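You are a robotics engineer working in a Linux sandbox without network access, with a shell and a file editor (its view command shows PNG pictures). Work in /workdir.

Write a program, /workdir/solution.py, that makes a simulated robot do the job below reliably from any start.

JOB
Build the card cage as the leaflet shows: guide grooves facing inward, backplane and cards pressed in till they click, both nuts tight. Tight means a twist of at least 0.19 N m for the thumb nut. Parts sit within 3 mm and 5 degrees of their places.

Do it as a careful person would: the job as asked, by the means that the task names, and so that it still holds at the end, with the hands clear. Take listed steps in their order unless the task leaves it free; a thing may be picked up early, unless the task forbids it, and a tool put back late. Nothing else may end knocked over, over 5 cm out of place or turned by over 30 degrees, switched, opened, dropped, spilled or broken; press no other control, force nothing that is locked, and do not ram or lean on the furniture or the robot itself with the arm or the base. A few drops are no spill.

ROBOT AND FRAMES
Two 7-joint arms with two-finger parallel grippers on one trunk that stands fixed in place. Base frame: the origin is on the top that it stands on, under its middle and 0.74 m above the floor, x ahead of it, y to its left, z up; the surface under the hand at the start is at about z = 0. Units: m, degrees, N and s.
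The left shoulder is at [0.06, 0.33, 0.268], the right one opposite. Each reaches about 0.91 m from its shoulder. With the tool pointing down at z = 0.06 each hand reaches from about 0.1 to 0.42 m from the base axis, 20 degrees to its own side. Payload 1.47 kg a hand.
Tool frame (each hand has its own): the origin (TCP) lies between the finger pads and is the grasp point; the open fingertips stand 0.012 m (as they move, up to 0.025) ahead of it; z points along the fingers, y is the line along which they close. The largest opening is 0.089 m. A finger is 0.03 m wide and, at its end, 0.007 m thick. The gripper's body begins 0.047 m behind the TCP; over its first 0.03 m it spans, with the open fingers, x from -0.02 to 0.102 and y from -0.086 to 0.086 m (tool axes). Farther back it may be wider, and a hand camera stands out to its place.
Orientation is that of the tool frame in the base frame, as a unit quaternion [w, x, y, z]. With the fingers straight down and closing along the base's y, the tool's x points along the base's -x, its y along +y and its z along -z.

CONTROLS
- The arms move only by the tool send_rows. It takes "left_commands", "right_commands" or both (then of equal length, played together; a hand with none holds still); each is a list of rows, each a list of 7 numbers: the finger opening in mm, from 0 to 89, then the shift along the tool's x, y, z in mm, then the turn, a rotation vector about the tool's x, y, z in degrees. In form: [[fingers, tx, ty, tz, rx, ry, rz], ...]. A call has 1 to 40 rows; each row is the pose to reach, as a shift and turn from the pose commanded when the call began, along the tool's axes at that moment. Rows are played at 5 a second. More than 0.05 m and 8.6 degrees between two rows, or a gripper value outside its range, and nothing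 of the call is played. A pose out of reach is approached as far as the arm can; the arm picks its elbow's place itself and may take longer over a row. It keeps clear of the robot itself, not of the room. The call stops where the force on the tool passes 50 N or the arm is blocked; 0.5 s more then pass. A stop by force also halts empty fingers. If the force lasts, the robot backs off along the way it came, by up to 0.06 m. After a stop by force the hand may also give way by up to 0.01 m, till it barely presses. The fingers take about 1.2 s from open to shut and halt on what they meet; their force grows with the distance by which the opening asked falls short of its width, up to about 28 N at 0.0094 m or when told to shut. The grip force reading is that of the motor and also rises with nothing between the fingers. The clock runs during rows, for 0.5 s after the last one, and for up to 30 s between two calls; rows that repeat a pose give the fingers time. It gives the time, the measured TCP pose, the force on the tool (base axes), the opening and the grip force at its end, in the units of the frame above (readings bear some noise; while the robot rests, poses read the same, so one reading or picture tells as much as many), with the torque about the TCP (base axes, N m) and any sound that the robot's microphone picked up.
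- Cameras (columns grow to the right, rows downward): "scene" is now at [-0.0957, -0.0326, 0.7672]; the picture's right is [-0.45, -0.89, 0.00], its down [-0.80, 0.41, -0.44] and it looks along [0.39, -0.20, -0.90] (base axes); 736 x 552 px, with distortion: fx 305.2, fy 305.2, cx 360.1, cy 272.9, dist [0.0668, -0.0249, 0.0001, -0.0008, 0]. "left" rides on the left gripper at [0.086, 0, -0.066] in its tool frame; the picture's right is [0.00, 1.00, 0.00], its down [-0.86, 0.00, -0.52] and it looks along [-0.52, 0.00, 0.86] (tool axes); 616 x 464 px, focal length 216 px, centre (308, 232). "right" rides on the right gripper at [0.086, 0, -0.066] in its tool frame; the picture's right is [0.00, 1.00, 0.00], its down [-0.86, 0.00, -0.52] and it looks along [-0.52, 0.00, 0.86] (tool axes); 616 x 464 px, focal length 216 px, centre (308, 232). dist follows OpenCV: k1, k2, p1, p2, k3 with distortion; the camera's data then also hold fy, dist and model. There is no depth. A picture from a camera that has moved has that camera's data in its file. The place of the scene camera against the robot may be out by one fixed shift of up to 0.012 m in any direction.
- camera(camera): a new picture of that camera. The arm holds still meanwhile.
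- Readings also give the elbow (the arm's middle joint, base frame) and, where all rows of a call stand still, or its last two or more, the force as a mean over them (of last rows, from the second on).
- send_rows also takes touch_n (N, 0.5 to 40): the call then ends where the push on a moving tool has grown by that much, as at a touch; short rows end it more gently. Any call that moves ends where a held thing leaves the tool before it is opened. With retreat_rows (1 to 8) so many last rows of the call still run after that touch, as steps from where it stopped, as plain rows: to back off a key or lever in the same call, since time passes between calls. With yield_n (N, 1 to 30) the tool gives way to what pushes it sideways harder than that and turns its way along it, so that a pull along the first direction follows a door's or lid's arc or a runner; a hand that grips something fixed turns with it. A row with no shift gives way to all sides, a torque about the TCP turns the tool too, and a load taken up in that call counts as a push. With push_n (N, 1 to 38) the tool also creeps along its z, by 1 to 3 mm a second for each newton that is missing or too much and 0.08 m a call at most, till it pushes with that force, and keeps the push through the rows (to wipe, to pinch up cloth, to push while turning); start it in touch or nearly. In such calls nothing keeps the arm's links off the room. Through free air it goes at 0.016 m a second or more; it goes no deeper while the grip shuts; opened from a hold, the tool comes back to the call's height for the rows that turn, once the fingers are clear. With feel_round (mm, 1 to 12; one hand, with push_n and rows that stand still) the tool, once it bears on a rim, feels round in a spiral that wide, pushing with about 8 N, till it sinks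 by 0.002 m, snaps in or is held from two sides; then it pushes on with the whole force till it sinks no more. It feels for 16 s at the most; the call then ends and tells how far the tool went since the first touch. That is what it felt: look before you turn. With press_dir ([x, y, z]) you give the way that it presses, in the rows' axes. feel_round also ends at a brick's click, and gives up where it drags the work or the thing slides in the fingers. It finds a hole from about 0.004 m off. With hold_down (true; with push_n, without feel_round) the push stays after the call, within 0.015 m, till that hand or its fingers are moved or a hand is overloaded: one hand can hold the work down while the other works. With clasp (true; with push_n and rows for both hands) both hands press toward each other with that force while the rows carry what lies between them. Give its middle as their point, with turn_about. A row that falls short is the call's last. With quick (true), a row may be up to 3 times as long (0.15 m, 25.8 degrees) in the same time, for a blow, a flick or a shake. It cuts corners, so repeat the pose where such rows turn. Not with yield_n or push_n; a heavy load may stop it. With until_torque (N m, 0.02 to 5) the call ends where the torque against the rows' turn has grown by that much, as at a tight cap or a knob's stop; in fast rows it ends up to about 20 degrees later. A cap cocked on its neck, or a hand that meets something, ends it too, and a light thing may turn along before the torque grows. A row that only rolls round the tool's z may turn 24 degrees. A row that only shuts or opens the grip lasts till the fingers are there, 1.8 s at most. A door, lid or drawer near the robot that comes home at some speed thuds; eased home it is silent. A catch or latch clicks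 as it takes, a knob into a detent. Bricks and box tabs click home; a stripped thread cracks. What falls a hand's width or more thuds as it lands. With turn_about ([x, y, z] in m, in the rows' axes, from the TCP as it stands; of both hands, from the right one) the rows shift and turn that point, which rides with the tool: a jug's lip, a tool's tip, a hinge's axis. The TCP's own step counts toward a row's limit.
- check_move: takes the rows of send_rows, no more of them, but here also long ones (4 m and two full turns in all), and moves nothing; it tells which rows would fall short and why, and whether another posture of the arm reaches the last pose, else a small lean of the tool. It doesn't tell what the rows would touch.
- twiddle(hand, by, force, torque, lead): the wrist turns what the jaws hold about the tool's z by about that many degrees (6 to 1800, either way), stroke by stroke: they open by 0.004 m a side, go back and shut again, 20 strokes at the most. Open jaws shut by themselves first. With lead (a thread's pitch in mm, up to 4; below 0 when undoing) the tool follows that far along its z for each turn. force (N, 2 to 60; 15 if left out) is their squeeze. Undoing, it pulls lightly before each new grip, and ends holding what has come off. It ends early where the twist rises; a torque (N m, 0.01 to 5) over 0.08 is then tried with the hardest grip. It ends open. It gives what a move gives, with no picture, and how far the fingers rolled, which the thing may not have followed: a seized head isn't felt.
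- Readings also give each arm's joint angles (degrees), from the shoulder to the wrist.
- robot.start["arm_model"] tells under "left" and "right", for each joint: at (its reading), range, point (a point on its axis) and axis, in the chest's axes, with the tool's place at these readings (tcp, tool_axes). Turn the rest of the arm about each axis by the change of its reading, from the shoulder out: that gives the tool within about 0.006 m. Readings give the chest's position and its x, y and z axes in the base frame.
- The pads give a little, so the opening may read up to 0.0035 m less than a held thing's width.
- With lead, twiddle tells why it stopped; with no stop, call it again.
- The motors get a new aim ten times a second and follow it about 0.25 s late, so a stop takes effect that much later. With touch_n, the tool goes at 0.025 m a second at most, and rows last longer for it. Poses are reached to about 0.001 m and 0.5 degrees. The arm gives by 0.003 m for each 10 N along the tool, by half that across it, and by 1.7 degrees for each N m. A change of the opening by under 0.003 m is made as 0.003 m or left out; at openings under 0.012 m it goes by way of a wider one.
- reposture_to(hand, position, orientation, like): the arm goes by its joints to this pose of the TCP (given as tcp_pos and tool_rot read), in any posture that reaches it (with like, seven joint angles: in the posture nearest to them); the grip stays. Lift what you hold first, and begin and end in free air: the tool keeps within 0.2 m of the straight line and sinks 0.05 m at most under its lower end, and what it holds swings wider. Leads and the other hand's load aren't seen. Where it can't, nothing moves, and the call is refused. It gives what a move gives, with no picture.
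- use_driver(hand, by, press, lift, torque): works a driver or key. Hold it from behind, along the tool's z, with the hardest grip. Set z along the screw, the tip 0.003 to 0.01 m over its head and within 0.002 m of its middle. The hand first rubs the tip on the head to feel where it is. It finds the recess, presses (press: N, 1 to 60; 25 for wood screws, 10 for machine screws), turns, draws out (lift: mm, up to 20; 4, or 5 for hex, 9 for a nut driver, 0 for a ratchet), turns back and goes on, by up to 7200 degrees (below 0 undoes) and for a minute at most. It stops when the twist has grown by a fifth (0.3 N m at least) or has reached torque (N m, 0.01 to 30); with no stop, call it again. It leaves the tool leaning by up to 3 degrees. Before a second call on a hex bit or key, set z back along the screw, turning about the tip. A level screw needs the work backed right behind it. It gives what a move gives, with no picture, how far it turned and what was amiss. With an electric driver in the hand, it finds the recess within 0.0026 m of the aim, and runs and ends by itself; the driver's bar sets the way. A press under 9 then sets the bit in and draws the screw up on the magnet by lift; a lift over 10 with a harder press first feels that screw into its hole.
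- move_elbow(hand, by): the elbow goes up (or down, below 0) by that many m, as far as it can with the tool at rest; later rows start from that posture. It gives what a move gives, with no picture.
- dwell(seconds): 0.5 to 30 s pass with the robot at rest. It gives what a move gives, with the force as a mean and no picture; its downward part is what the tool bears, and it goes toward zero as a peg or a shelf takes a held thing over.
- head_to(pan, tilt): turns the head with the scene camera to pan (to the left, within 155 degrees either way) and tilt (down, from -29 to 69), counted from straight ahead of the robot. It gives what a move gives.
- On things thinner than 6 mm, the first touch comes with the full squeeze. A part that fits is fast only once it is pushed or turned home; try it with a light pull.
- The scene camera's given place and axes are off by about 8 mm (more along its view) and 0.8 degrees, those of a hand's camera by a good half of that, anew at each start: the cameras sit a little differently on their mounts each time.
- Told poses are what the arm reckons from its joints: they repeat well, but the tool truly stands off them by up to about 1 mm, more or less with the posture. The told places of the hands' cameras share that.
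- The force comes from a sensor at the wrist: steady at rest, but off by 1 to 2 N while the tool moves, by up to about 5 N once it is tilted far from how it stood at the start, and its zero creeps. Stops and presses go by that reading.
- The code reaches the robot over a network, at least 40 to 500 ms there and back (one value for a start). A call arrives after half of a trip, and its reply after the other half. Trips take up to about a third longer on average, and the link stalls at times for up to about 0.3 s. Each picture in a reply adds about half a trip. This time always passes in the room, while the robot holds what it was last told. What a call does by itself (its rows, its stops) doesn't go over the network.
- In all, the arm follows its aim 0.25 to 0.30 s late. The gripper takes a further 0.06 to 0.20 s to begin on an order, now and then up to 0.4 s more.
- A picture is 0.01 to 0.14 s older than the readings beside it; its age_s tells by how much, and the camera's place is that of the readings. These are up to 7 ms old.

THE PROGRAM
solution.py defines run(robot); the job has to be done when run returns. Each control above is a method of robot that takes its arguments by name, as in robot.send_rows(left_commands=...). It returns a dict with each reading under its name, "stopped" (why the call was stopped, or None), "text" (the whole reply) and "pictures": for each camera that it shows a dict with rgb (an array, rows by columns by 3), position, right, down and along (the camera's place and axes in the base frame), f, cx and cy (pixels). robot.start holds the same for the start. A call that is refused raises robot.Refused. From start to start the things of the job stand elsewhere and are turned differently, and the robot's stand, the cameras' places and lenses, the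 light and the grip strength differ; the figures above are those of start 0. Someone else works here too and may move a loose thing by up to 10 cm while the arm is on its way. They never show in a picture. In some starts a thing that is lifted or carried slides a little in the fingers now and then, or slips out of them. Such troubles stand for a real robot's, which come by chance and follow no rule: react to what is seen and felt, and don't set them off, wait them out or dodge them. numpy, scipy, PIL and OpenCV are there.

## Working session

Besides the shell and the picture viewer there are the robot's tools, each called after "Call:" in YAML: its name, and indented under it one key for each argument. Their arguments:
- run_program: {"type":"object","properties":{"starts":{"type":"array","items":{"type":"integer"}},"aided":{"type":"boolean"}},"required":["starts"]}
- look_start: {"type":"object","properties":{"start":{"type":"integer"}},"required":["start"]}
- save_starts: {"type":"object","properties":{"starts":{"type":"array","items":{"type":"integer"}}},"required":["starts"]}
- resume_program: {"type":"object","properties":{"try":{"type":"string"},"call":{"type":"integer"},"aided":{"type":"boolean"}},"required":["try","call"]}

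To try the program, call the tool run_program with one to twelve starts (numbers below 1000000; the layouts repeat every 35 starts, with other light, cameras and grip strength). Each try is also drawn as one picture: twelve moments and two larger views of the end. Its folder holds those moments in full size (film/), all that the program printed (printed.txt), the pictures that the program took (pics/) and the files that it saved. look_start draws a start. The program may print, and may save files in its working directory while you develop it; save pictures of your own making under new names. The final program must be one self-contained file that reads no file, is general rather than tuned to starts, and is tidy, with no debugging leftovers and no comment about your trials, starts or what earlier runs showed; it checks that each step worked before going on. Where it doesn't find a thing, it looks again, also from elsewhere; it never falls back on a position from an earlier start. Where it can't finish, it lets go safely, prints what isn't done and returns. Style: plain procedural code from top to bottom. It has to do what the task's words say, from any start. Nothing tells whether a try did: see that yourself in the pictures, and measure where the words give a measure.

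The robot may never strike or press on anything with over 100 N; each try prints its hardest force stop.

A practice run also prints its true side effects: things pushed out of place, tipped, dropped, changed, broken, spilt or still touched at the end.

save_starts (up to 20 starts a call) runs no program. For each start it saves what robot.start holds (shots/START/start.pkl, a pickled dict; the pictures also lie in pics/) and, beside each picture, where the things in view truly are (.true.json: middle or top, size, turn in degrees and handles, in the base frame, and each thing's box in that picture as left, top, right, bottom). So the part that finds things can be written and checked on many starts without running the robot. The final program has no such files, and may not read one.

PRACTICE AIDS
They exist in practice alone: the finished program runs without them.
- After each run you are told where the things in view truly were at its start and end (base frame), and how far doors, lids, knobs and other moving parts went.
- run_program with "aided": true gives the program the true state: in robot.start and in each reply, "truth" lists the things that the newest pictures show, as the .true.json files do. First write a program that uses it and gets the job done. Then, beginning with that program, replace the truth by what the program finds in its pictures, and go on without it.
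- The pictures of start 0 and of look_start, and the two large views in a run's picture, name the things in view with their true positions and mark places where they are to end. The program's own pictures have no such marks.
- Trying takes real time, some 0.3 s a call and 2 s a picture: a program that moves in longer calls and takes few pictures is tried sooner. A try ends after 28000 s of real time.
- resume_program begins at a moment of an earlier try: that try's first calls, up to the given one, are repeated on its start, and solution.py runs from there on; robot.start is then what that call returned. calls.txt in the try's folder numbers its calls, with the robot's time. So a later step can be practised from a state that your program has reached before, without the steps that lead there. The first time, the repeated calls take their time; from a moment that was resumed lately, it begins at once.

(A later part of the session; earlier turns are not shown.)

```bash
cd /workdir && cat src/d_see.py src/e_find.py src/f_world.py
```

```text
# ---------------------------------------------------------------- what is known of the room
# Each thing has a shape and a pose; the pose counts from what it rides on: the bench (None), a thing or a hand.

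state = {}
things = {}


def put(name, T, base=None):
    """Notes that the thing is at this pose of the base frame and from now on rides on the base."""
    things[name].update(base=base, pose=inv(where(base)) @ T)


def where(name):
    if name is None:
        return np.eye(4)
    if name in HANDS:
        return state['tool'][name]
    return where(things[name]['base']) @ things[name]['pose']


def family(name):
    """The thing and all that rides on it."""
    return [name] + [member for other in things if things[other]['base'] == name for member in family(other)]


def blocks(T, boxes):
    """Boxes given in a frame, as the poses of their middles and their half sizes."""
    frames = np.repeat(T[None], len(boxes), 0)
    frames[:, :3, 3] = carry(T, boxes.mean(1))
    return frames, (boxes[:, 1] - boxes[:, 0]) / 2


def joined(parts):
    parts = list(parts) + [(np.zeros((0, 4, 4)), np.zeros((0, 3)))]
    return np.concatenate([part[0] for part in parts]), np.concatenate([part[1] for part in parts])


def solids(names):
    return joined(blocks(where(name), things[name]['shape']['boxes']) for name in names)


def overlap(ours, theirs, margin):
    """Whether any of our blocks comes nearer than the margin to any of theirs (by separating axes)."""
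    (A, a), (B, b) = ours, theirs
    span = B[None, :, :3, 3] - A[:, None, :3, 3]
    extent = np.einsum('nij,nj->ni', abs(A[:, :3, :3]), a)[:, None] + np.einsum('nij,nj->ni', abs(B[:, :3, :3]), b)
    i, j = np.nonzero((abs(span) < extent + margin).all(2))
    U, V = A[i, :3, :3].transpose(0, 2, 1), B[j, :3, :3].transpose(0, 2, 1)
    axes = np.concatenate([U, V, unit(np.cross(U[:, :, None], V[:, None] + 1e-6)).reshape(-1, 9, 3)], 1)
    gaps = abs(np.einsum('nki,ni->nk', axes, span[i, j]))
    for W, half in ((U, a[i]), (V, b[j])):
        gaps -= np.einsum('nkm,nm->nk', abs(np.einsum('nki,nmi->nkm', axes, W)), half)
    return bool((gaps.max(1) < margin).any())


# ---------------------------------------------------------------- pictures

MOUNT = pose(86.45, 0, -66.1, ry=-31.147) @ pose(rz=90)


def slopes_of(rgb):
    smooth = cv2.GaussianBlur(rgb.astype(np.float32), (0, 0), 0.6)
    return [cv2.Scharr(smooth, -1, dx, 1 - dx, scale=1 / 32) for dx in (1, 0)]


def make_view(hand, picture, gap):
    camera = np.eye(4)
    camera[:3, :3] = Rotation.from_matrix(np.array([picture[k] for k in ('right', 'down', 'along')]).T).as_matrix()
    camera[:3, 3] = np.array(picture['position']) * 1000
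    return {'hand': hand, 'camera': camera, 'tool': camera @ inv(MOUNT), 'gap': gap, 'rgb': picture['rgb'],
            'slopes': slopes_of(picture['rgb']), 'f': picture['f'], 'centre': np.array([picture['cx'], picture['cy']]) - 0.5}


def eye(view):
    """The camera's true pose: the told one, corrected for how it sits on its mount."""
    return view['camera'] @ state['mount'][view['hand']]


def project(view, X):
    return X[..., :2] / np.maximum(X[..., 2:], 1.0) * view['f'] + view['centre']


def in_picture(view, pixels, margin):
    return (pixels > margin).all(-1) & (pixels < np.array(view['rgb'].shape[1::-1]) - 1 - margin).all(-1)


def hidden(origin, points, frames, halves):
    """Which sight lines from the origin to the points pass through one of the blocks."""
    start = np.einsum('bi,bij->bj', origin - frames[:, :3, 3], frames[:, :3, :3]).astype(np.float32)
    near, far = 0.0, 1.0
    for k in range(3):
        ray = ((points - origin) @ frames[:, :3, k].T).astype(np.float32) + 1e-6
        a, b = (-halves[:, k] - start[:, k]).astype(np.float32) / ray, (halves[:, k] - start[:, k]).astype(np.float32) / ray
        near, far = np.maximum(near, np.minimum(a, b)), np.minimum(far, np.maximum(a, b))
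    return (near < far).any(1)


def visible_edges(name, view):
    """The edge samples of a thing and its riders that the view should show, in the thing's frame."""
    members, T, origin = family(name), where(name), eye(view)[:3, 3]
    rows = []
    for member in members:
        U, edges = where(member), things[member]['shape']['edges']
        rows.append(np.c_[carry(U, edges[:, :3]), edges[:, 3:6] @ U[:3, :3].T, edges[:, 6:9] @ U[:3, :3].T, edges[:, 9:]])
    point, along, normal, shade, radius = np.split(np.concatenate(rows), [3, 6, 9, 10], axis=1)
    sight = unit(origin - point)
    point = point + np.nan_to_num(radius) * unit(np.cross(along, sight))
    seen = ((normal * sight).sum(1) > 0.1) | ~normal.any(1)
    seen &= ~np.isnan(radius[:, 0]) | ((np.cross(along, normal) * sight).sum(1) < 0.1)
    seen &= (abs((along * sight).sum(1)) < 0.97) & in_picture(view, project(view, carry(inv(eye(view)), point)), 4)
    seen = np.flatnonzero(seen & ((point - origin) @ eye(view)[:3, 2] > 25))
    own, others = solids(members), solids(other for other in things if other not in members)
    screens = [(own[0], own[1] - 0.2)]
    if name != 'fingers':
        screens += [(others[0], others[1] + 1.0), blocks(view['tool'], gripper_boxes(view['gap'])[1:])]
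    seen = seen[~hidden(origin, point[seen] + 1.5 * sight[seen], *joined(screens))]
    return carry(inv(T), point[seen]), along[seen] @ T[:3, :3], shade[seen, 0]


def trace(view, T, samples, reach):
    """Looks across each sample for edges in the picture.

    Returns their weights and offsets (pixels), and how the offsets change with the thing's and the camera's pose.
    """
    point, along, shade = samples
    U = inv(eye(view)) @ T
    X = carry(U, point)
    pixel = project(view, X)
    tangent = unit(project(view, X + along @ U[:3, :3].T) - pixel)
    across = np.c_[tangent[:, 1], -tangent[:, 0]]
    steps = np.arange(-2 * reach - 1, 2 * reach + 2) / 2
    at = (pixel[:, None] + steps[:, None] * across[:, None]).astype(np.float32)
    gx, gy = (cv2.remap(slope, at, None, cv2.INTER_CUBIC) for slope in view['slopes'])
    rise = gx * across[:, None, :1] + gy * across[:, None, 1:]
    strength = np.sqrt((rise ** 2).mean(2))
    a, b, c = strength[:, :-2], strength[:, 1:-1], strength[:, 2:]
    lighter = np.where(shade[:, None] > 0, rise[..., 0], rise.sum(2))
    square = ((rise ** 2).sum(2) > 0.8 * (gx ** 2 + gy ** 2).sum(2)) & (lighter * shade[:, None] >= 0)
    weight = np.where((b >= a) & (b > c) & (b > 2) & square[:, 1:-1], b / (b + 5), 0)
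    offset = steps[1:-1] + 0.25 * (a - c) / np.minimum(a - 2 * b + c, -1e-3)
    g = np.c_[across * view['f'], -(across * (pixel - view['centre'])).sum(1)] / X[:, 2:]
    h = g @ U[:3, :3]
    return weight, offset, np.c_[h, np.radians(np.cross(point, h))], -np.c_[g, np.radians(np.cross(X, g))]


def fit(pairs, spreads, mount_spread=(0,) * 6, search=True):
    """Moves things, and the camera on its mount, till their edges lie on those in the pictures.

    pairs lists (thing, view); spreads gives for each thing how unsure its six freedoms are, in its own axes.
    Returns the share of the edge samples that were matched.
    """
    names, hand = list(spreads), pairs[0][1]['hand']
    spread = np.r_[np.ravel([spreads[name] for name in names]), mount_spread] + 1e-4
    total, chance = np.zeros(len(spread)), np.random.default_rng(0)
    for stage, width in enumerate((1.0, 0.35) * search + (0, 0, 0, 0)):
        if stage in (0, 2):
            samples = [visible_edges(name, view) for name, view in pairs]
        weights, offsets, slopes, reach = [], [], [], 24 if width else 4
        for (name, view), some in zip(pairs, samples):
            if len(some[0]):
                weight, offset, by_thing, by_mount = trace(view, where(name), some, reach)
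                slope = np.zeros((len(weight), len(spread)))
                slope[:, 6 * names.index(name):][:, :6], slope[:, -6:] = by_thing, by_mount
                weights.append(weight), offsets.append(offset), slopes.append(slope)
        if sum(map(len, weights)) < 12:
            return 0.0
        weight, offset, slope = np.concatenate(weights), np.concatenate(offsets), np.concatenate(slopes)
        if width:
            step = best_shift(weight, slope, spread * width, chance)
        else:
            scale = (1.5, 1.0, 0.7, 0.6)[stage - 2 * search]
            weight = weight / (1 + (offset / scale) ** 2) ** 2
            nearest = np.arange(len(weight)), weight.argmax(1)
            weight, offset = weight[nearest], offset[nearest]
            normal = slope.T @ (slope * weight[:, None]) + np.diag(spread ** -2)
            step = np.linalg.solve(normal, slope.T @ (weight * offset) - total / spread ** 2)
        total += step
        for k, name in enumerate(names):
            things[name]['pose'] = things[name]['pose'] @ pose(*step[6 * k:6 * k + 6])
        state['mount'][hand] = state['mount'][hand] @ pose(*step[-6:])
    return float(np.mean((weight > 0) & (abs(offset - slope @ step) < 0.9)))


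def best_shift(weight, slope, spread, chance):
    """Of many random changes of pose, the one that lays most samples on edges."""
    some = chance.permutation(len(weight))[:600]
    weight, slope = weight[some], slope[some]
    shifts = chance.normal(size=(3000, len(spread))) * spread * chance.uniform(0.3, 1.3, (3000, 1))
    blur = 1.2 + 0.3 * np.sqrt((slope ** 2 @ spread ** 2).mean())
    cells = np.arange(weight.shape[1])
    merit = np.minimum(weight @ np.exp(-0.5 * ((cells[:, None] - cells) / blur) ** 2), 0.8)
    cell = np.clip(np.rint(2 * shifts @ slope.T).astype(int) + len(cells) // 2, 0, len(cells) - 1)
    return shifts[merit[np.arange(len(some)), cell].sum(1).argmax()]


# ---------------------------------------------------------------- finding things by their colours
# Ranges of brightness, warmth and greenness, as logarithms against the colour of the mat.

PAINT = {'mat': ((-0.6, -0.14, -0.08), (0.35, 0.15, 0.08)), 'black': ((-4, -0.1, -0.2), (-0.55, 0.8, 0.12)),
         'steel': ((-0.7, 0.18, -0.1), (0.7, 0.52, 0.06)), 'white': ((-0.1, 0.3, -0.1), (1.2, 0.8, 0.1)),
         'red': ((-1.0, 0.9, -1.5), (0.5, 4, -0.2)), 'green': ((-0.9, -0.3, 0.25), (0.4, 0.6, 1.5)),
         'blue': ((-0.8, -2.5, -0.4), (0.5, -0.25, 0.1)), 'yellow': ((-0.7, 0.85, 0.08), (0.7, 4, 1.2))}
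CELL = 4.0
MAP_CORNER, MAP_SIZE = np.array([-100, -700]), (200, 350)
CORNERS = np.array([(x, y, z) for x in (-1, 1) for y in (-1, 1) for z in (-1, 1)], float)


def painted(view, colour):
    """Where the picture has that colour, as ones and zeros."""
    if colour == 'covered':
        return 1 - painted(view, 'mat')
    if 'tones' not in view:
        rgb = cv2.GaussianBlur(view['rgb'].astype(np.float32), (0, 0), 0.7) + 6
        upper = rgb[:260:4, ::4].reshape(-1, 3)
        blueness = upper[:, 2] / upper[:, 0]
        low, high = np.percentile(blueness, [78, 95])
        r, g, b = cv2.split(np.log(rgb / np.median(upper[(blueness >= low) & (blueness <= high)], 0)))
        view['tones'] = cv2.merge([(r + g + b) / 3, r - b, g - (r + b) / 2])
    ranges = [PAINT[c] for c in (COLOURS if colour == 'vivid' else [colour])]
    return np.max([cv2.inRange(view['tones'], np.array(low), np.array(high)) for low, high in ranges], 0) / np.float32(255)


def outlook(view, screens):
    """How well each pixel shows the bench: best straight down, not at all behind the gripper or the screens."""
    E = eye(view)
    rows, columns = np.indices(view['rgb'].shape[:2], np.float32)
    x, y = (columns - view['centre'][0]) / view['f'], (rows - view['centre'][1]) / view['f']
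    steep = -(E[2, 0] * x + E[2, 1] * y + E[2, 2]) / np.sqrt(1 + x * x + y * y)
    weight = (np.maximum(steep, 0) ** 2 * (400 / E[2, 3]) ** 2).astype(np.float32)
    for frame, half in zip(*joined([screens, blocks(view['tool'], gripper_boxes(view['gap'])[1:])])):
        X = carry(inv(E) @ frame, CORNERS * half)
        cuts = [a + (b - a) * (10 - a[2]) / (b[2] - a[2]) for a in X[X[:, 2] < 10] for b in X[X[:, 2] > 10]]
        if (X[:, 2] > 10).any():
            pixels = project(view, np.array([*X[X[:, 2] > 10], *cuts]))
            cv2.fillConvexPoly(weight, cv2.convexHull(np.rint(pixels).astype(np.int32)), 0)
    return weight


def colour_maps(views, wanted, corner, size, screens):
    """Plans of the bench, one for each (colour, height): the share of the views that show the colour there."""
    shown, seen = np.full((2, len(wanted), size[1], size[0]), 0.03, np.float32)
    shown *= 0.2
    for view in views:
        weight, U = outlook(view, screens), inv(eye(view))
        K = np.array([[view['f'], 0, view['centre'][0]], [0, view['f'], view['centre'][1]], [0, 0, 1]])
        for k, (colour, z) in enumerate(wanted):
            H = K @ U[:3] @ np.array([[CELL, 0, corner[0]], [0, CELL, corner[1]], [0, 0, z], [0, 0, 1]])
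            for plan, picture in ((shown[k], weight * painted(view, colour)), (seen[k], weight)):
                plan += cv2.warpPerspective(picture, H, tuple(size), flags=cv2.INTER_LINEAR | cv2.WARP_INVERSE_MAP)
    return shown / seen


def likely_places(name, views, middle, reach):
    """The free poses on the bench, within reach (x, y) of the middle, at which the thing's colours fit best."""
    groups = things[name]['shape']['colours']
    frames, halves = solids(other for other in things if other not in family(name))
    border = int(max(np.linalg.norm(points, axis=1).max() for _, _, points in groups) / CELL) + 2
    half = np.ceil(np.array(reach) / CELL).astype(int)
    corner = np.array(middle) - (half + border) * CELL
    maps = colour_maps(views, [group[:2] for group in groups], corner, 2 * (half + border) + 1, (frames, halves + 4))
    yaws = np.arange(0, things[name]['symmetry'], 5.0)
    score = np.ones((len(yaws), 2 * half[1] + 1, 2 * half[0] + 1), np.float32)
    for plan, (_, _, points) in zip(maps, groups):
        for layer, yaw in zip(score, yaws):
            cells = np.rint(points @ pose(rz=yaw)[:2, :2].T / CELL).astype(int) + border
            layer *= sum(plan[j:j + layer.shape[0], i:i + layer.shape[1]] for i, j in cells) / len(cells)
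    places = []
    for _ in range(8):
        k, j, i = np.unravel_index(score.argmax(), score.shape)
        match, T = score[k, j, i] ** (1 / len(groups)), pose(*corner + CELL * (np.array([i, j]) + border), rz=yaws[k])
        if match > 0.55 and not overlap(blocks(T, things[name]['shape']['boxes'][:1]), (frames, halves), -4):
            places.append((match, T))
        score[abs(wrap(yaws - yaws[k])) < 30, max(j - 7, 0):j + 8, max(i - 7, 0):i + 8] = 0
    return [place for place in places[:5] if place[0] > 0.85 * places[0][0]]


def clearest(name, views, count):
    """The views that show most of the thing, all from one hand."""
    def worth(view):
        return len(visible_edges(name, view)[0]) / np.linalg.norm(where(name)[:3, 3] - view['camera'][:3, 3]) ** 2
    views = sorted(views, key=worth, reverse=True)
    return [view for view in views if view['hand'] == views[0]['hand']][:count]


def find(name, views, middle=(300, 0), reach=(560, 920), least=0.5):
    """Searches the views for the thing and leaves it at the best place; tells whether it is really there."""
    before, results = things[name]['pose'], [(0.0, 0.0, None)]
    for colour_match, T in likely_places(name, views, middle, reach):
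        put(name, T)
        pairs = [(name, view) for view in clearest(name, views, 3)]
        fit(pairs, {name: (6, 6, 0, 0, 0, 2.5)})
        results.append((colour_match, fit(pairs, {name: (2, 2, 1.5, 0.3, 0.3, 1)}), where(name)))
        _log('   cand', name, twist(where(name))[[0, 1, 5]], round(colour_match, 2), round(results[-1][1], 2))
    _, edge_match, T = max(results, key=lambda result: result[0] + result[1])
    things[name]['pose'] = T if edge_match > least else before
    return edge_match > least


GUIDES = [f'guide {k + 1}' for k in range(8)]
CARDS = [f'{colour} card' for colour in COLOURS]
NUTS = ['first nut', 'second nut']
NOWHERE = pose(z=-5000)


def list_things():
    def add(name, its_shape, T=NOWHERE, base=None, symmetry=360):
        things[name] = {'shape': its_shape, 'pose': T, 'base': base, 'symmetry': symmetry, 'tried': [], 'seated': False}

    things.clear()
    add('trunk', shape([], round_boxes(0, 62, 52) + [box(-22, 0, 60, 132, 216, 70), box(-55, 0, 132, 800, 150, 70)]), pose())
    for hand in HANDS:
        add(hand + ' column', shape([], round_boxes(0, 330, 66)), pose(*SHOULDER[hand][:2]))
    add('leaflet', easel_shape())
    add('sheet', sheet_shape(), pose(z=4, rx=60), 'leaflet')
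    add('rack', rack_shape())
    for name, x in zip(CARDS, RACK_SLOTS):
        add(name, card_shape(), pose(x, 0, 4), 'rack')
    add('holder', holder_shape(), symmetry=180)
    for k, name in enumerate(GUIDES):
        add(name, guide_shape(), pose(rz=180 * (k // 4)) @ pose(SLOTS[k % 4], 26, 4.4), 'holder')
    add('cage', cage_shape())
    add('backplane', board_shape())
    add('bar', bar_shape(), symmetry=180)
    for name in NUTS:
        add(name, nut_shape(), symmetry=1)


def recolour_cage():
    """Sets the spots of colour by which the cage is found to what has been built into it."""
    tops = {name: things[name]['pose'][:2, 3] for name in family('cage')[1:]}
    guides, cards = ([tops[name] + (0, y) for name in names if name in tops for y in ys]
                     for names, ys in ((GUIDES, (-3, 3)), (CARDS, (-10, 0, 10))))
    sockets = [(x, y) for x in SLOTS for y in (-52, 52) if all(np.hypot(*(top - (x, y))) > 5 for top in guides)]
    groups = [('black', 26, sockets), ('white', 95, [] if cards else guides), ('vivid', 116, cards)]
    things['cage']['shape']['colours'] = [(colour, z, np.array(points)) for colour, z, points in groups if points] + [
        spots('covered', 3, range(-105, 106, 35), (-58, 0, 58)), spots('covered', 76, (-113, 113), (-58, -20, 20, 58)),
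        surround(270, 190)]


def calibrate(views, names):
    """Finds how a camera sits on its mount, from the fingers and from things that it saw from several sides.

    The fingers stand out dark when the brightest of all the pictures is taken at each pixel.
    """
    fingers = {**views[0], 'slopes': slopes_of(np.max([view['rgb'] for view in views], 0))}
    things['fingers'] = {'shape': fingers_shape(fingers['gap']), 'pose': fingers['tool'], 'base': None}
    spreads = {'fingers': (0,) * 6, **{name: (3, 3, 1, 0.2, 0.2, 1.5) for name in names}}
    pairs = [('fingers', fingers)] + [(name, view) for name in names for view in views]
    for name in names:
        fit([(name, view) for view in clearest(name, views, 3)], {name: (2, 2, 1.5, 0, 0, 0.7)})
    for shift in (6, 3, 1):
        turn = 0.4 if names else 0
        match = fit(pairs, spreads, (shift, shift, shift, turn, turn, turn + 0.1), search=not names)
    del things['fingers']
    return match
```

```bash
cd /workdir && cat src/g_plan.py src/h_move.py
```

```text
# ---------------------------------------------------------------- choosing grips and ways
# For each kind of part, where it can be held: the place of the fingertips (x, y, z), the heading of the hand,
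# the part's width there, and what speaks against that grip.

HOLDS = {'backplane': [(x, y, 3.6, 90, 12.2, 2 if abs(x) < 40 else 45) for x, (y, _) in zip(SLOTS, CONNECTORS)],
         'guide': [(0, 0, 67, 90, 14, 0), (0, 0, 67, 0, 12, 12)],
         'card': [(0, 0, 83.6, 90, 12.6, 0), (0, 0, 83.6, 0, 33.5, 25)],
         'bar': [(0, y, 3.5, 90, 16, abs(y) / 2) for y in (0, -40, 40, -82, 82)],
         'nut': [(0, 0, 3, 90, 24.8, 0)]}
LEANS = (0, -10, 10, -20, 20, -30, 30, -45, -55)
CLEARANCE = 14.0
CRUISE = 150.0
BERTH = {'trunk': 4, 'leaflet': 10, 'sheet': 10}


def kind(name):
    return next(word for word in name.split() if word in HOLDS)


def load_of(hand):
    return next((name for name in things if things[name]['base'] == hand), None)


def obstacles(*ignored):
    """All that a hand must keep clear of."""
    parts = [blocks(pose(), box(0, 0, -50, 0, 4000, 4000)[None])]
    for name in things:
        if name not in ignored and 'column' not in name:
            frames, halves = solids([name])
            parts.append((frames, halves + BERTH.get(name, 0)))
    return joined(parts)


def hand_blocks(gap, name=None, grip=None):
    """The gripper, with some room round all but its pads, and the part in that grip, in the tool frame."""
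    frames, halves = blocks(pose(), gripper_boxes(gap))
    parts = [(frames, halves + np.array([5, 5, 3, 0, 2, 2, 0, 2, 2])[:, None])]
    return joined(parts + ([blocks(inv(grip), things[name]['shape']['boxes'])] if name else []))


def raised(T, hand_parts, floor=CRUISE):
    """The pose lifted till all of the hand and its load is above the floor."""
    frames = T @ hand_parts[0]
    lowest = (frames[:, 2, 3] - (abs(frames[:, 2, :3]) * hand_parts[1]).sum(1)).min()
    return moved(T, (0, 0, max(floor - lowest, 0)))


def meets_column(hand, T, parts):
    """Whether the hand's parts come too near a column; that of the other arm has its bulky joints on top."""
    frames, heights, wrist = T @ parts[0], np.arange(0, 340, 12.0), carry(T, (0, 0, -200))
    for side in HANDS:
        if np.linalg.norm(wrist[:2] - SHOULDER[side][:2]) < (130 if side == hand else 200):
            return True
        axis = np.c_[np.tile(SHOULDER[side][:2], (len(heights), 1)), heights]
        inside = np.einsum('nki,nij->nkj', axis - frames[:, None, :3, 3], frames[:, :3, :3])
        distance = np.linalg.norm(np.maximum(abs(inside) - parts[1][:, None], 0), axis=2)
        if (distance < np.where((heights > 150) & (side != hand), 118, 72)).any():
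            return True
    return False


def strain(hand, T, gap, room, name=None, grip=None):
    """How hard it is for the arm to come straight down to the pose; infinite where it can't."""
    gripper, loaded = hand_blocks(gap), hand_blocks(gap, name, grip)
    top, worst = raised(T, loaded), 0.0
    for share in (0, 1, 0.25, 0.5, 0.75):
        U = moved(T, share * (top[:3, 3] - T[:3, 3]))
        joints = posture(hand, U)
        if joints is None or meets_column(hand, U, gripper):
            return np.inf
        if overlap((U @ gripper[0], gripper[1]), room, 0.8 + 6 * (share == 1)):
            return np.inf
        distance = bearing(hand, U)[0]
        cramp = abs(joints[2]) / 3 + abs(joints[6]) / 30 + max(joints[3] - 172, 0) * abs(joints[4]) / 12
        worst = max(worst, cramp + max(270 - distance, distance - 560, 0) / 10)
    return worst


def grips_of(name):
    """The tool poses in the part's frame by which it can be held: (cost, pose, width), the easiest first."""
    grips = []
    for x, y, z, heading, width, cost in HOLDS[kind(name)]:
        for lean in LEANS:
            for turn in (0, 180):
                G = downward(x, y, 0, heading + turn, lean) @ pose(np.clip(-0.3 * lean, -9, 9), 0, -fingertip(width))
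                corners = carry(G, [(side * 15, 0, fingertip(width)) for side in (1, -1)])
                grips.append((cost + abs(lean), moved(G, (0, 0, z - corners[:, 2].min())), width))
    return sorted(grips, key=lambda grip: grip[0])


def alike(name, T):
    """The poses in which the part lies just as at T."""
    return [T @ pose(rz=turn) for turn in range(0, 360, max(things[name]['symmetry'], 30))]


def plan(name, goals, lift=0.0):
    """The easiest way to bring the part to one of the goals; its cost is infinite if there is none.

    lift is how far above the goal the hand lets go. A grip that was tried before counts as harder.
    """
    room, best = obstacles(name), {'cost': np.inf}
    for number, (cost, grip, width) in enumerate(grips_of(name)):
        if cost > best['cost']:
            break
        opening = width + CLEARANCE
        for hand in HANDS:
            take, T = min(((strain(hand, T @ grip, opening, room, name, grip), T) for T in alike(name, where(name))),
                          key=lambda choice: choice[0])
            for goal in goals if take < np.inf else []:
                give = strain(hand, moved(goal @ grip, (0, 0, lift)), opening, room, name, grip)
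                total = cost + take + give + 6 * (hand in state['parked']) + 12 * things[name]['tried'].count((hand, number))
                if total < best['cost']:
                    best = dict(cost=total, hand=hand, start=T, goal=goal, grip=grip, width=width, number=number)
    return best


def is_bare(T, boxes):
    """Whether the first look round showed nothing but mat under and about the boxes at this pose."""
    xs, ys, _ = np.linspace(boxes[:, 0].min(0) - 15, boxes[:, 1].max(0) + 15, 11).T
    i, j = np.rint((carry(T, [(x, y, 0) for x in xs for y in ys])[:, :2] - MAP_CORNER) / CELL).astype(int).T
    return state['mat'][j, i].min() > 0.45


def plan_relay(name, goals, lift):
    """A way to lay the part down on a bare spot of the mat from which it can go on to the goals."""
    before, boxes = dict(things[name]), things[name]['shape']['boxes']
    room = solids(other for other in things if other != name)
    stops = [pose(x, y, 0, rz=turn) for x in range(130, 471, 30) for y in range(-420, 421, 30)
             for turn in range(0, min(things[name]['symmetry'], 180), 45)]
    stops = [T for T in stops if is_bare(T, boxes) and not overlap(blocks(T, boxes), room, 22)]
    stops.sort(key=lambda T: max(bearing(hand, T)[0] for hand in HANDS) + np.linalg.norm(T[:2, 3] - (330, 0)))
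    choices = []
    for T in stops[:30]:
        first = plan(name, alike(name, T) + [T @ pose(rz=180)])
        if first['cost'] < np.inf:
            put(name, first['goal'])
            choices.append({**first, 'cost': first['cost'] + plan(name, goals, lift)['cost'] + 30, 'relay': True})
            things[name].update(before)
        if sum(choice['cost'] < np.inf for choice in choices) == 3:
            break
    return min(choices + [{'cost': np.inf}], key=lambda choice: choice['cost'])


def plan_shift():
    """How to slide the chassis so far off the arms' columns that a hand can turn the nuts: hand, grip and shift.

    Returns None if there is no need or no way.
    """
    def leeway(T):
        return min(bearing(hand, T @ pose(*stud))[0] for hand in HANDS for stud in STUDS)

    T, others = where('cage'), solids(name for name in things if name not in family('cage'))
    grips = [downward(x, y, 17 + fingertip(18), turn) for x in SLOTS[1:3] for y in (-52, 52) for turn in (0, 180)]
    for length in range(3, 43, 3) if leeway(T) < 150 else ():
        shifts = [carry(pose(rz=direction), (length, 0, 0)) for direction in range(0, 360, 15)]
        choices = [(strain(hand, T @ grip, 32, obstacles()) + strain(hand, moved(T, shift) @ grip, 32, obstacles('cage'))
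                    + 6 * (hand in state['parked']) - grip[1, 3] / 10, hand, grip, shift)
                   for shift in shifts if leeway(moved(T, shift)) > 156 and np.linalg.norm(T[:3, 3] + shift - state['home']) < 43
                   if not overlap(blocks(moved(T, shift), things['cage']['shape']['boxes']), others, 6)
                   for hand in HANDS for grip in grips]
        if any(choice[0] < np.inf for choice in choices):
            return min(choices, key=lambda choice: choice[0])[1:]
    return None


def seats(name):
    """The poses in the cage's frame at which a part may end."""
    if name == 'backplane':
        return [pose(z=14)]
    if name == 'bar':
        return [pose(0, 30, 103, rz=turn) for turn in (90, -90)]
    if name in CARDS:
        return [pose(SLOTS[CARDS.index(name)], 0, 21)]
    if name in NUTS:
        return alike(name, pose(*STUDS[NUTS.index(name)], 115))
    count = sum(things[guide]['base'] == 'cage' for guide in GUIDES if guide != name)
    return [pose(rz=180 * (count // 4)) @ pose(SLOTS[count % 4], 52, 9)]


# ---------------------------------------------------------------- moving the arms
# Whatever goes amiss raises a RuntimeError, upon which the step is tried anew.

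SIDE = {'left': 1, 'right': -1}
HIGH = 330.0


def reading(hand):
    T = np.eye(4)
    T[:3, :3] = Rotation.from_quat(np.roll(state['reply'][hand + '_tool_rot'], -1)).as_matrix()
    T[:3, 3] = np.array(state['reply'][hand + '_tcp_pos']) * 1000
    return T


def sensed(hand, what):
    return np.array(state['reply'][f'{hand}_{what}'], float)


def gap_of(hand):
    return 1000 * float(sensed(hand, 'finger_gap'))


def aim_of(hand):
    return state['aim'][hand]


def note_reply(reply):
    state['reply'] = reply
    state['clicks'] += 'snap' in reply['text']
    for hand in HANDS:
        state['tool'][hand] = reading(hand)


def use(control, **arguments):
    """Uses a control that moves the robot; returns why it was stopped, or ''."""
    try:
        note_reply(getattr(state['robot'], control)(**arguments))
    except state['robot'].Refused as refusal:
        raise RuntimeError(f'{control} was refused: {refusal}')
    return state['reply']['stopped'] or ''


def look(hand):
    """A picture from the hand's camera, whose told place is freed of its mean offset from the arm's readings."""
    view = make_view(hand, state['robot'].camera(camera=hand)['pictures'][hand], gap_of(hand))
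    state['offsets'][hand].append(reading(hand)[:3, 3] - view['tool'][:3, 3])
    for key in ('camera', 'tool'):
        view[key] = moved(view[key], np.mean(state['offsets'][hand][-12:], 0))
    state['tool'][hand] = view['tool']
    return view


def move(hand, *way, gap=None, rests=0, turn=8.0, touch=None):
    """Takes the tool along straight lines through these poses; tells whether a touch (N) stopped it."""
    state['gap'][hand] = state['gap'][hand] if gap is None else gap
    start = state['aim'][hand]
    path = [start]
    for T in way:
        corner, change = path[-1], twist(inv(path[-1]) @ T)
        count = int(max(np.linalg.norm(change[:3]) / 45, np.linalg.norm(change[3:]) / turn)) + 1
        path += [corner @ pose(*change * (k + 1) / count) for k in range(count)]
    rows = [[float(state['gap'][hand]), *twist(inv(start) @ T).tolist()] for T in path[len(way) > 0:] + path[-1:] * rests]
    stop = use('send_rows', **{hand + '_commands': rows}, **({'touch_n': touch} if touch else {}))
    short = 'out of reach' in state['reply']['text']
    state['aim'][hand] = reading(hand) if stop or short else path[-1]
    if short or (stop and not (touch and 'the force on the tool' in stop)):
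        raise RuntimeError(stop or f'the {hand} arm does not reach')
    return bool(stop)


def swing(hand, T):
    """Takes the tool to the pose by the arm's joints, with the elbow raised first if it finds no way."""
    joints = posture(hand, T)
    if joints is None:
        raise RuntimeError(f'the {hand} arm does not reach')
    order = dict(hand=hand, position=(T[:3, 3] / 1000).tolist(), like=joints.tolist(),
                 orientation=np.roll(Rotation.from_matrix(T[:3, :3]).as_quat(), 1).tolist())
    try:
        stop = use('reposture_to', **order)
    except RuntimeError:
        move(hand, moved(aim_of(hand), (0, 0, 20)))
        stop = use('move_elbow', hand=hand, by=0.2) or use('reposture_to', **order)
    state['aim'][hand] = reading(hand) if stop else T
    if stop:
        raise RuntimeError(stop)


def loaded_hand(hand):
    name = load_of(hand)
    return hand_blocks(gap_of(hand), name, name and inv(things[name]['pose']))


def rise(hand, gap=None):
    """Lifts the hand straight up, gently at first, to where it can travel."""
    start = aim_of(hand)
    height = raised(start, loaded_hand(hand))[2, 3] - start[2, 3]
    if height > 1 or gap is not None:
        move(hand, *[moved(start, (0, 0, z)) for z in (4, 12, 26) if z < height], moved(start, (0, 0, height)), gap=gap)


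def clashes(hand, way, limit):
    """At how many places the hand would come too near something on this way; counts no further than the limit."""
    parts, room, joints, count = loaded_hand(hand), obstacles(load_of(hand)), sensed(hand, 'joint angles'), 0
    for T in way:
        start, joints = joints, posture(hand, T)
        if joints is None:
            return np.inf
        for share in np.linspace(0, 1, 3 + int(abs(joints - start).max() / 3))[1:-1]:
            U = tool_at(hand, start + share * (joints - start))
            count += overlap((U @ parts[0], parts[1]), room, 5) or meets_column(hand, U, parts)
            if count >= limit:
                return count
    return count


def travel(hand, T):
    """Brings the hand through free air to the pose: directly, or else by a way round."""
    start, chance = aim_of(hand), np.random.default_rng(0)
    if np.linalg.norm(twist(inv(start) @ T)) < 15:
        move(hand, T, rests=1)
        return
    ends = [bearing(hand, U)[1] for U in (start, T)]
    low, high = (230, min(ends) - 25, 260, -160), (480, max(ends) + 25, 420, 160)
    ways = [[T]] + [[moved(U, (0, 0, z)) for U in (start, T)] + [T] for z in (40, 90)]
    ways += [[upright(hand, *chance.uniform(low, high)) for _ in range(1 + k // 60)] + [T] for k in range(160)]
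    fewest, best = np.inf, [T]
    for way in ways:
        count = clashes(hand, way, fewest)
        if count < fewest:
            fewest, best = count, way
        if count == 0:
            break
    _log('   way round', len(best), fewest) if len(best) > 1 or fewest else 0
    for U in best:
        swing(hand, U)


def park(hand):
    """Draws the arm in and puts it away on its own side."""
    travel(hand, upright(hand, 210, bearing(hand, aim_of(hand))[1], HIGH))
    swing(hand, upright(hand, 210, 105 * SIDE[hand], HIGH))
    swing(hand, upright(hand, 380, 105 * SIDE[hand], HIGH))
    state['parked'].add(hand)


def go(hand, T):
    """Brings the hand to the pose, with the other arm out of its way."""
    for other in HANDS:
        if other != hand and other not in state['parked']:
            park(other)
    if hand in state['parked']:
        swing(hand, upright(hand, 210, 105 * SIDE[hand], HIGH))
        swing(hand, upright(hand, 210, bearing(hand, T)[1], HIGH))
        state['parked'].remove(hand)
    travel(hand, T)
```

```bash
cd /workdir && cat src/i_know.py; cat dev/tap.py; cat dev/vt.py; cat dev/lg.sh; cat dev/sum.py; cat build.py
```

```text
# ---------------------------------------------------------------- keeping track of things

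def is_known(name):
    return where(name)[2, 3] > NOWHERE[2, 3] / 2


def is_near(A, B, shift, turn):
    change = twist(inv(A) @ B)
    return np.linalg.norm(change[:3]) < shift and np.linalg.norm(change[3:]) < turn


def name_cards(views):
    """Tells the cards in the rack apart by the colours of their handles."""
    corner = where('rack')[:2, 3] - 25 * CELL
    maps = colour_maps(views, [(colour, 99) for colour in COLOURS], corner, (51, 51), joined([]))
    handles = carry(where('rack'), [(x, y, 0) for x in RACK_SLOTS for y in (-10, 0, 10)])
    i, j = np.rint((handles[:, :2] - corner) / CELL).astype(int).T
    for name, slot in zip(CARDS, linear_sum_assignment(-maps[:, j, i].reshape(4, 4, 3).sum(2))[1]):
        things[name]['pose'] = pose(RACK_SLOTS[slot], 0, 4)


def look_round(hand, distance, direction, rolls):
    views = []
    for roll in rolls:
        go(hand, upright(hand, distance, direction, HIGH, roll))
        views.append(look(hand))
    return views


def look_over(T, rolls=(-120, 0, 120)):
    """Pictures from above a place, with the hand that is nearest to it."""
    hand = min(HANDS, key=lambda side: bearing(side, T)[0] + 100 * (side in state['parked']))
    distance, direction = bearing(hand, T)
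    return look_round(hand, np.clip(distance, 250, 520), direction, rolls)


def seek(names, views=()):
    """Looks down from above the places that are known till the things are found."""
    views = list(views)
    places = [where(other) for other in [*names, 'rack', 'holder', 'cage'] if is_known(other)]
    for name in names:
        put(name, NOWHERE)
    for T in places + [upright(hand, 300, direction, 0) for hand in HANDS for direction in (0, -70 * SIDE[hand])]:
        views += look_over(T)
        if all([is_known(name) or find(name, views[-9:]) for name in names]):
            return views
    raise RuntimeError('not found: ' + ', '.join(name for name in names if not is_known(name)))


def survey():
    """Looks round with each hand, learns how its camera sits, and finds all the things."""
    list_things()
    views, state['mount'] = {}, {hand: np.eye(4) for hand in HANDS}
    for hand in HANDS[::-1]:
        views[hand] = look_round(hand, 300, -37 * SIDE[hand], range(-150, 151, 60))
        calibrate(views[hand], [])
    both = views['left'] + views['right']
    found = [name for name in ('rack', 'holder', 'cage', 'backplane') if find(name, both, least=0.3)]
    for hand in HANDS:
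        calibrate(views[hand], found)
    for name in found:
        put(name, NOWHERE)
    missing = [name for name in ('rack', 'holder', 'cage', 'backplane', 'leaflet', 'bar', *NUTS) if not find(name, both)]
    _log('survey: missing', missing, 'mounts', [twist(state['mount'][hand]) for hand in HANDS])
    missing = [name for name in missing if name != 'leaflet']
    both = seek(missing, both) if missing else both
    name_cards(both)
    state['home'] = where('cage')[:3, 3]
    state['mat'] = colour_maps(both, [('mat', 1)], MAP_CORNER, MAP_SIZE, solids(things))[0]


def refit(name, view, shift):
    """Corrects the place of a thing that stands on the bench, known to about that shift; returns the match."""
    T = where(name)
    put(name, pose(*T[:2, 3], 0, rz=yaw_of(T)))
    match = fit([(name, view)], {name: (shift, shift, 0.8, 0, 0, 0.4 * shift)}, search=shift > 2)
    _log('   refit', name, round(match, 2), twist(inv(T) @ where(name)), _error(name))
    if match < 0.5:
        put(name, T)
    return match


def refit_rider(name, view, spreads):
    """Corrects the pose of a part against the thing in which it stands; returns the match."""
    T = where(name)
    match = fit([(name, view)], {name: spreads}, search=max(spreads) > 2)
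    _log('   rider', name, round(match, 2), twist(inv(T) @ where(name)), _error(name))
    return match


def support(views, T, samples):
    """How strongly the pictures show an edge at each sample."""
    traces = [trace(view, T, samples, 3) for view in views]
    return np.mean([(weight * np.exp(-0.5 * (offset / 1.2) ** 2)).max(1) for weight, offset, _, _ in traces], 0)


def refit_slide(name, views, pivot, guesses):
    """Tries whether the part has slid upright and tipped about the pivot's x, by about these (mm, degrees).

    Only a change that the pictures clearly bear out is taken.
    """
    start = best = where(name)
    base, samples = things[name]['base'], visible_edges(name, views[0])
    slope = trace(views[0], start, samples, 1)[2]
    for slide, tip in guesses:
        things['pivot'] = {'shape': shape([], np.zeros((0, 2, 3))), 'pose': pivot, 'base': None}
        put(name, start, 'pivot')
        fit([('pivot', view) for view in views], {'pivot': (0.1, 0.3, slide, tip + 0.05, 0.05, 0.05)})
        telling = abs(slope @ twist(inv(best) @ where(name))) > 2
        gain = (support(views, where(name), samples) - support(views, best, samples))[telling].sum() / (telling.sum() + 8)
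        risen = base in HANDS and where('pivot')[2, 3] > pivot[2, 3] + 1
        if gain > (0.22 if tip else 0.17) + 0.15 * risen:
            best = where(name)
            _log('   SLID', name, round(gain, 2), telling.sum(), twist(inv(pivot) @ where('pivot'))[1:4], _error(name))
    put(name, best, base)
    del things['pivot']


def refit_load(hand, view, earlier=()):
    """Looks whether the part has slid down or tipped between the pads since it was gripped.

    Earlier pictures, which show it against another background, help to tell its edges from others.
    """
    name, T = load_of(hand), where(hand)
    views = [view] + [{**other, 'camera': view['camera'], 'tool': view['tool']} for other in earlier]
    pads = pose(*carry(T, (0, 0, fingertip(gap_of(hand)) - 8)), rz=np.degrees(np.arctan2(T[1, 1], T[0, 1])))
    things[name]['pose'] = things[name]['gripped']
    refit_slide(name, views, pads, ((3, 0), (8, 0), (3, 3), (8, 8)))
    _log('   load', _error(name))


def is_in_place(name, view):
    """Looks whether a loose thing still lies where it was; if it does not, finds where it has gone."""
    T, match = where(name), refit(name, view, 4)
    if match < 0.55 or name == 'bar':
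        if not find(name, [view], T[:2, 3], (130, 130), least=max(match, 0.5)) and match < 0.5:
            rise(view['hand'])
            seek([name])
            return False
    step = things[name]['symmetry']
    put(name, where(name) @ pose(rz=step * round(wrap(yaw_of(T) - yaw_of(where(name))) / step)))
    return is_near(T, where(name), 10, 6)


def locate(name, places):
    """Finds a part that has got away: at one of the places (base, pose), or else anywhere on the bench."""
    for base, T in places:
        put(name, NOWHERE)
        views = look_over(where(base) @ T)
        for view in views:
            refit(base, view, 3)
        results = []
        for spreads in ((1, 1, 1, 1, 1, 1), (2, 3, 4, 3, 2, 2), (3, 5, 10, 6, 3, 3)):
            things[name].update(base=base, pose=T)
            results.append((fit([(name, view) for view in views], {name: spreads}), things[name]['pose']))
            _log('   locate', name, base, round(results[-1][0], 2), twist(inv(T) @ things[name]['pose']), _error(name))
        match, things[name]['pose'] = max(results, key=lambda result: result[0] + 0.05 * (result is results[0]))
        if match > 0.5:
            return
    put(name, NOWHERE)
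    if not things[name]['shape']['colours']:
        raise RuntimeError(f'the {name} is lost')
    seek([name])


# ================================================================ development tap (not part of the final program)
import pickle as _pickle, re as _re, traceback as _tb, time as _time
np.set_printoptions(precision=2, suppress=True, linewidth=200)
_LOG = open('log.txt', 'w'); _D = {'truth': None}
def _log(*a):
    _LOG.write(' '.join(str(tuple(round(float(v), 1) for v in x)) if isinstance(x, tuple) and all(np.isscalar(v) and not isinstance(v, str) for v in x) else str(x) for x in a) + '\n'); _LOG.flush()
def _strip(r):
    d = {k: v for k, v in r.items() if k != 'pictures'}
    d['pictures'] = {c: {**{k: v for k, v in p.items() if k != 'rgb'}, 'png': cv2.imencode('.png', p['rgb'])[1]} for c, p in (r.get('pictures') or {}).items() if c != 'scene'}
    return d
def _error(name):
    tr = _D['truth']
    if not tr: return ''
    tr = tr['things'] if isinstance(tr, dict) else tr
    k = 'cage' if name == 'cage' else None if name in ('rack', 'holder') else kind(name)
    if k is None: return ''
    label, z = {'cage': ('cage chassis', 64), 'guide': ('card guide', 44), 'backplane': ('backplane', 7.5), 'card': (name, 48.5), 'bar': ('hold-down bar', 6), 'nut': ('thumb nut', 7)}[k]
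    T = where(name); c = carry(T, (0, 0, z)); ts = [t for t in tr if t['name'] == label]
    if not ts: return '(unseen)'
    t = min(ts, key=lambda t: np.linalg.norm(np.array(t['centre']) * 1000 - c))
    return f"TRUE-EST {((np.array(t['centre']) * 1000 - c) @ T[:3, :3]).round(1)} yaw {wrap(t['yaw'] + 90 * (k == 'bar') - yaw_of(T)):.1f} tilt {t.get('tilt')}"
def _snap(label):
    _log(f'==== {label} at call {state["robot"].n}')
    _pickle.dump(({k: v for k, v in state.items() if k not in ('robot', 'reply')}, {n: {k: v for k, v in t.items() if k != 'shape'} for n, t in things.items()}), open(f'snap_{state["robot"].n}.pkl', 'wb'))
def _skip(to_do):
    while _RESUME and things[to_do[0]]['seated']: to_do.pop(0)
class _Tap:
    def __init__(self, robot):
        self._r = robot; self.start = robot.start; self.Refused = robot.Refused; self.n = _RESUME[1] if _RESUME else 0
        self.f = open('tape.pkl', 'wb'); _pickle.dump(('start', {}, _strip(robot.start)), self.f)
    def __getattr__(self, name):
        def f(**a):
            try:
                r = getattr(self._r, name)(**a)
            except self.Refused as e:
                _pickle.dump((name, a, str(e)), self.f); self.f.flush(); _log(f'  [{self.n}] {name} REFUSED', e); raise
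            self.n += 1
            if r.get('truth') is not None and name == 'camera': _D['truth'] = r['truth']
            d = _strip(r)
            if name == 'camera': d['world'] = {n: (t['base'], t['pose'].copy()) for n, t in things.items()}, dict(state.get('mount', {}))
            _pickle.dump((name, a, d), self.f); self.f.flush()
            h = a.get('hand') or a.get('camera') or ('left' if 'left_commands' in a else 'right')
            if h + '_tcp_pos' in r and name != 'check_move':
                x = ' | '.join(l for l in r['text'].split('\n') if not _re.match(r'(time_s|left_|right_|chest|head pan|left joints|right joints|stops so)', l))
                o = {k: v for k, v in a.items() if k in ('touch_n', 'by', 'torque', 'until_torque', 'push_n')}
                _log(f"  [{self.n}] {r['time_s']:.0f}s {name[:4]} {h[0]} {o or ''} p={np.array(r[h + '_tcp_pos']) * 1000} F={r[h + '_wrist_force']} M={r[h + '_moment']} g={r[h + '_finger_gap'] * 1000:.1f} {('STOP ' + r['stopped'][:90]) if r['stopped'] else ''} {x[:170] if not r['stopped'] else x.replace(r['stopped'], '')[:170]}")
            else:
                _log(f'  [{self.n}] {name} {h}', r['text'][:200] if name == 'check_move' else '')
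            return r
        return f
_run = run
def _resumed(robot):
    st, th = _pickle.load(open(f'/workdir/runs/{_RESUME[0]}/snap_{_RESUME[1]}.pkl', 'rb'))
    list_things(); state.update(st, robot=robot)
    for n, t in th.items(): things.setdefault(n, {}).update(t)
    reply = robot.start if 'left_tcp_pos' in robot.start else robot.dwell(seconds=0.5)
    note_reply(reply); state.setdefault('home', where('cage')[:3, 3])
    if things['backplane']['seated']: recolour_cage()
    return True
def run(robot):
    t = _time.process_time()
    if _RESUME: globals()['begin'] = _resumed
    try:
        _run(_Tap(robot))
    except Exception:
        _log(_tb.format_exc()); print(_tb.format_exc()[-300:])
    _log('cpu', _time.process_time() - t)
# offline vision test helpers
from tape import *
import time,os
src(*sorted({os.path.basename(f)[0] for f in glob.glob('/workdir/src/[a-z]_*.py')}),g=globals())
def _error(n): return ''
def _snap(n): pass
def _skip(n): pass
LOG=[]
def _log(*a): LOG.append(' '.join(map(str,a)))
from tools_common import things as truth_of
def views_of(d):
    V=[];gap={'left':89,'right':89}
    for n,a,r in read(d):
        if isinstance(r,str): continue
        if n=='camera': V.append(make_view(a['camera'],pic_of(r,a['camera']),gap[a['camera']]))
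        elif 'left_finger_gap' in r: gap={h:r[h+'_finger_gap']*1000 for h in HANDS}
    return V
def reset():
    things.clear(); state.update(mount={h:np.eye(4) for h in HANDS},tool={h:np.eye(4) for h in HANDS})
def add(name,sh,T,base=None): things[name]={'shape':sh,'pose':T,'base':base}
def truth(s):
    tt=truth_of(s); out={}
    P=lambda t:pose(t['centre'][0]*1000,t['centre'][1]*1000,0,rz=t['yaw'])
    g=[t for t in tt if t['name']=='card guide']; out['nuts']=[P(t) for t in tt if t['name']=='thumb nut']
    for t in tt:
        k={'cage chassis':'cage','backplane':'board','hold-down bar':'bar'}.get(t['name'])
        if k: out[k]=P(t)@pose(rz=90*(k=='bar'))
        if t['name']=='blue card': out['rack']=P(t)@pose(-66)
    yaw=g[0]['yaw']; L=np.array([inv(pose(rz=yaw))@P(t) for t in g])[:,:2,3]; out['holder']=pose(rz=yaw)@pose(*(L.max(0)+L.min(0))/2)
    return out
def draw(view,names,s=1,im=None):
    im=cv2.resize(view['rgb'][:,:,::-1],None,fx=s,fy=s,interpolation=cv2.INTER_CUBIC) if im is None else im; allp=[]
    for n in names:
        sm=visible_edges(n,view)
        if not len(sm[0]): continue
        w,o,_,_=trace(view,where(n),sm,2); ok=((w>0)&(abs(o)<0.9)).any(1); px=project(view,carry(inv(eye(view))@where(n),sm[0])); allp.append(px)
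        for u,k in zip(px,ok): cv2.circle(im,tuple(((u+0.5)*s*16-8).astype(int)),10,(0,255,0) if k else (0,0,255),-1,cv2.LINE_AA,4)
    view['px']=np.concatenate(allp) if allp else np.zeros((1,2))
    return im
def crop(view,im,s,m=10):
    lo=np.maximum(view['px'].min(0)-m,0)*s; hi=(view['px'].max(0)+m)*s
    return im[int(lo[1]):int(hi[1]),int(lo[0]):int(hi[0])][::-1,::-1].copy()
def stack(rows):
    rs=[]
    for r in rows:
        H=max(i.shape[0] for i in r); rs.append(np.hstack([cv2.copyMakeBorder(i,0,H-i.shape[0]+3,0,3,0) for i in r]))
    W=max(i.shape[1] for i in rs); return np.vstack([cv2.copyMakeBorder(i,0,0,0,W-i.shape[1],0) for i in rs])
def old_view(f,gap=89):
    d=pickle.load(open(f,'rb')); h={'l':'left','r':'right'}[f.split('v_')[-1][0]]
    d.setdefault('cx',308); d.setdefault('cy',232); return make_view(h,d,gap)
def mount9():
    D=pickle.load(open('/workdir/dev/D9.pkl','rb')); state['mount'].update(left=D['l'].copy(),right=D['r'].copy())
def shots_of(d,pick=None):
    """(call number, view, world, mounts, truth) for each picture of a run"""
    V=[];gap={'left':89,'right':89};k=0;off={h:[] for h in HANDS}
    for n,a,r in read(d):
        if isinstance(r,str): continue
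        if n=='camera':
            h=a['camera']
            if pick and not pick(k,r): 
                p=r['pictures'][h]; c=np.eye(4); c[:3,:3]=np.array([p[x] for x in ('right','down','along')]).T; c[:3,3]=np.array(p['position'])*1000
                off[h].append(np.array(last[h+'_tcp_pos'])*1000-(c@inv(MOUNT))[:3,3]); k+=1; continue
            v=make_view(h,pic_of(r,h),gap[h]); off[h].append(np.array(last[h+'_tcp_pos'])*1000-v['tool'][:3,3])
            if int(d.split('/')[-1][:3])>=15:
                for key in ('camera','tool'): v[key]=moved(v[key],np.mean(off[h][-12:],0))
            V.append(dict(n=k,view=v,world=r['world'][0],mount=r['world'][1],truth=r.get('truth'),run=d))
        elif 'left_finger_gap' in r: gap={h:r[h+'_finger_gap']*1000 for h in HANDS}; last=r
        k+=1
    return V
def restore(s):
    if not things: list_things()
    for n,(b,T) in s['world'].items():
        if n in things: things[n].update(base=b,pose=T.copy())
    state.update(mount={h:T.copy() for h,T in s['mount'].items()},tool={h:pose(z=9000) for h in HANDS},parked=set()); state['tool'][s['view']['hand']]=s['view']['tool']; state['reply']={s['view']['hand']+'_finger_gap':s['view']['gap']/1000}
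#!/bin/bash
# lg.sh run 'from label' nlines [all]
if [ -z "$4" ]; then grep -v '^  \[' runs/$1/log.txt | grep -v ' cand '; else cat runs/$1/log.txt; fi | grep -A"$3" -m1 "==== $2" | cut -c1-${W:-165}
import sys,glob,re
for d in sorted(glob.glob(f'/workdir/runs/{sys.argv[1]}_start*'),key=lambda d:int(d.split('start')[-1])):
    s=int(d.split('start')[-1]); L=open(d+'/log.txt').read().split('\n') if glob.glob(d+'/log.txt') else []
    P=[l for l in open(d+'/printed.txt').read().split('\n') if l]
    part='survey'; ev=[]; fmax=0; nud=0
    for l in L:
        if l.startswith('===='): part=l[5:].split(' at ')[0]
        if l.startswith('survey: missing') and "[]" not in l[:20]: ev.append(l[8:l.index('mounts')])
        if 'SLID' in l: ev.append(f'slid({part})')
        if l.startswith('SHIFT'): ev.append('shift')
        if 'REFUSED' in l: ev.append(f'refused({part})')
        if 'way round' in l and not l.endswith(' 0'): ev.append(f'clash{l.split()[-1]}({part})')
        if 'let in' in l and '(0.0, 0.0)' not in l: ev.append(f'nudge({part})')
        if l.startswith('PLAN') and l.strip().endswith('True'): ev.append(f'relay({part})')
    print(s,f'L{s%35}',' '.join(ev),'||',' | '.join(p[:90] for p in P))
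"""build.py final | dev [run_folder call]"""
import sys,glob,re,py_compile
text=''.join(open(f).read() for f in sorted(glob.glob('/workdir/src/[a-z]_*.py')))
if sys.argv[1]=='final':
    text=''.join(l for l in text.splitlines(True) if not re.match(r'\s*_(log|snap|skip)\(',l))
else:
    text+=f"\n_RESUME = {(sys.argv[2], int(sys.argv[3])) if len(sys.argv)>2 else None}\n"+open('/workdir/dev/tap.py').read()
open('/workdir/solution.py','w').write(text); py_compile.compile('/workdir/solution.py',doraise=True)
```

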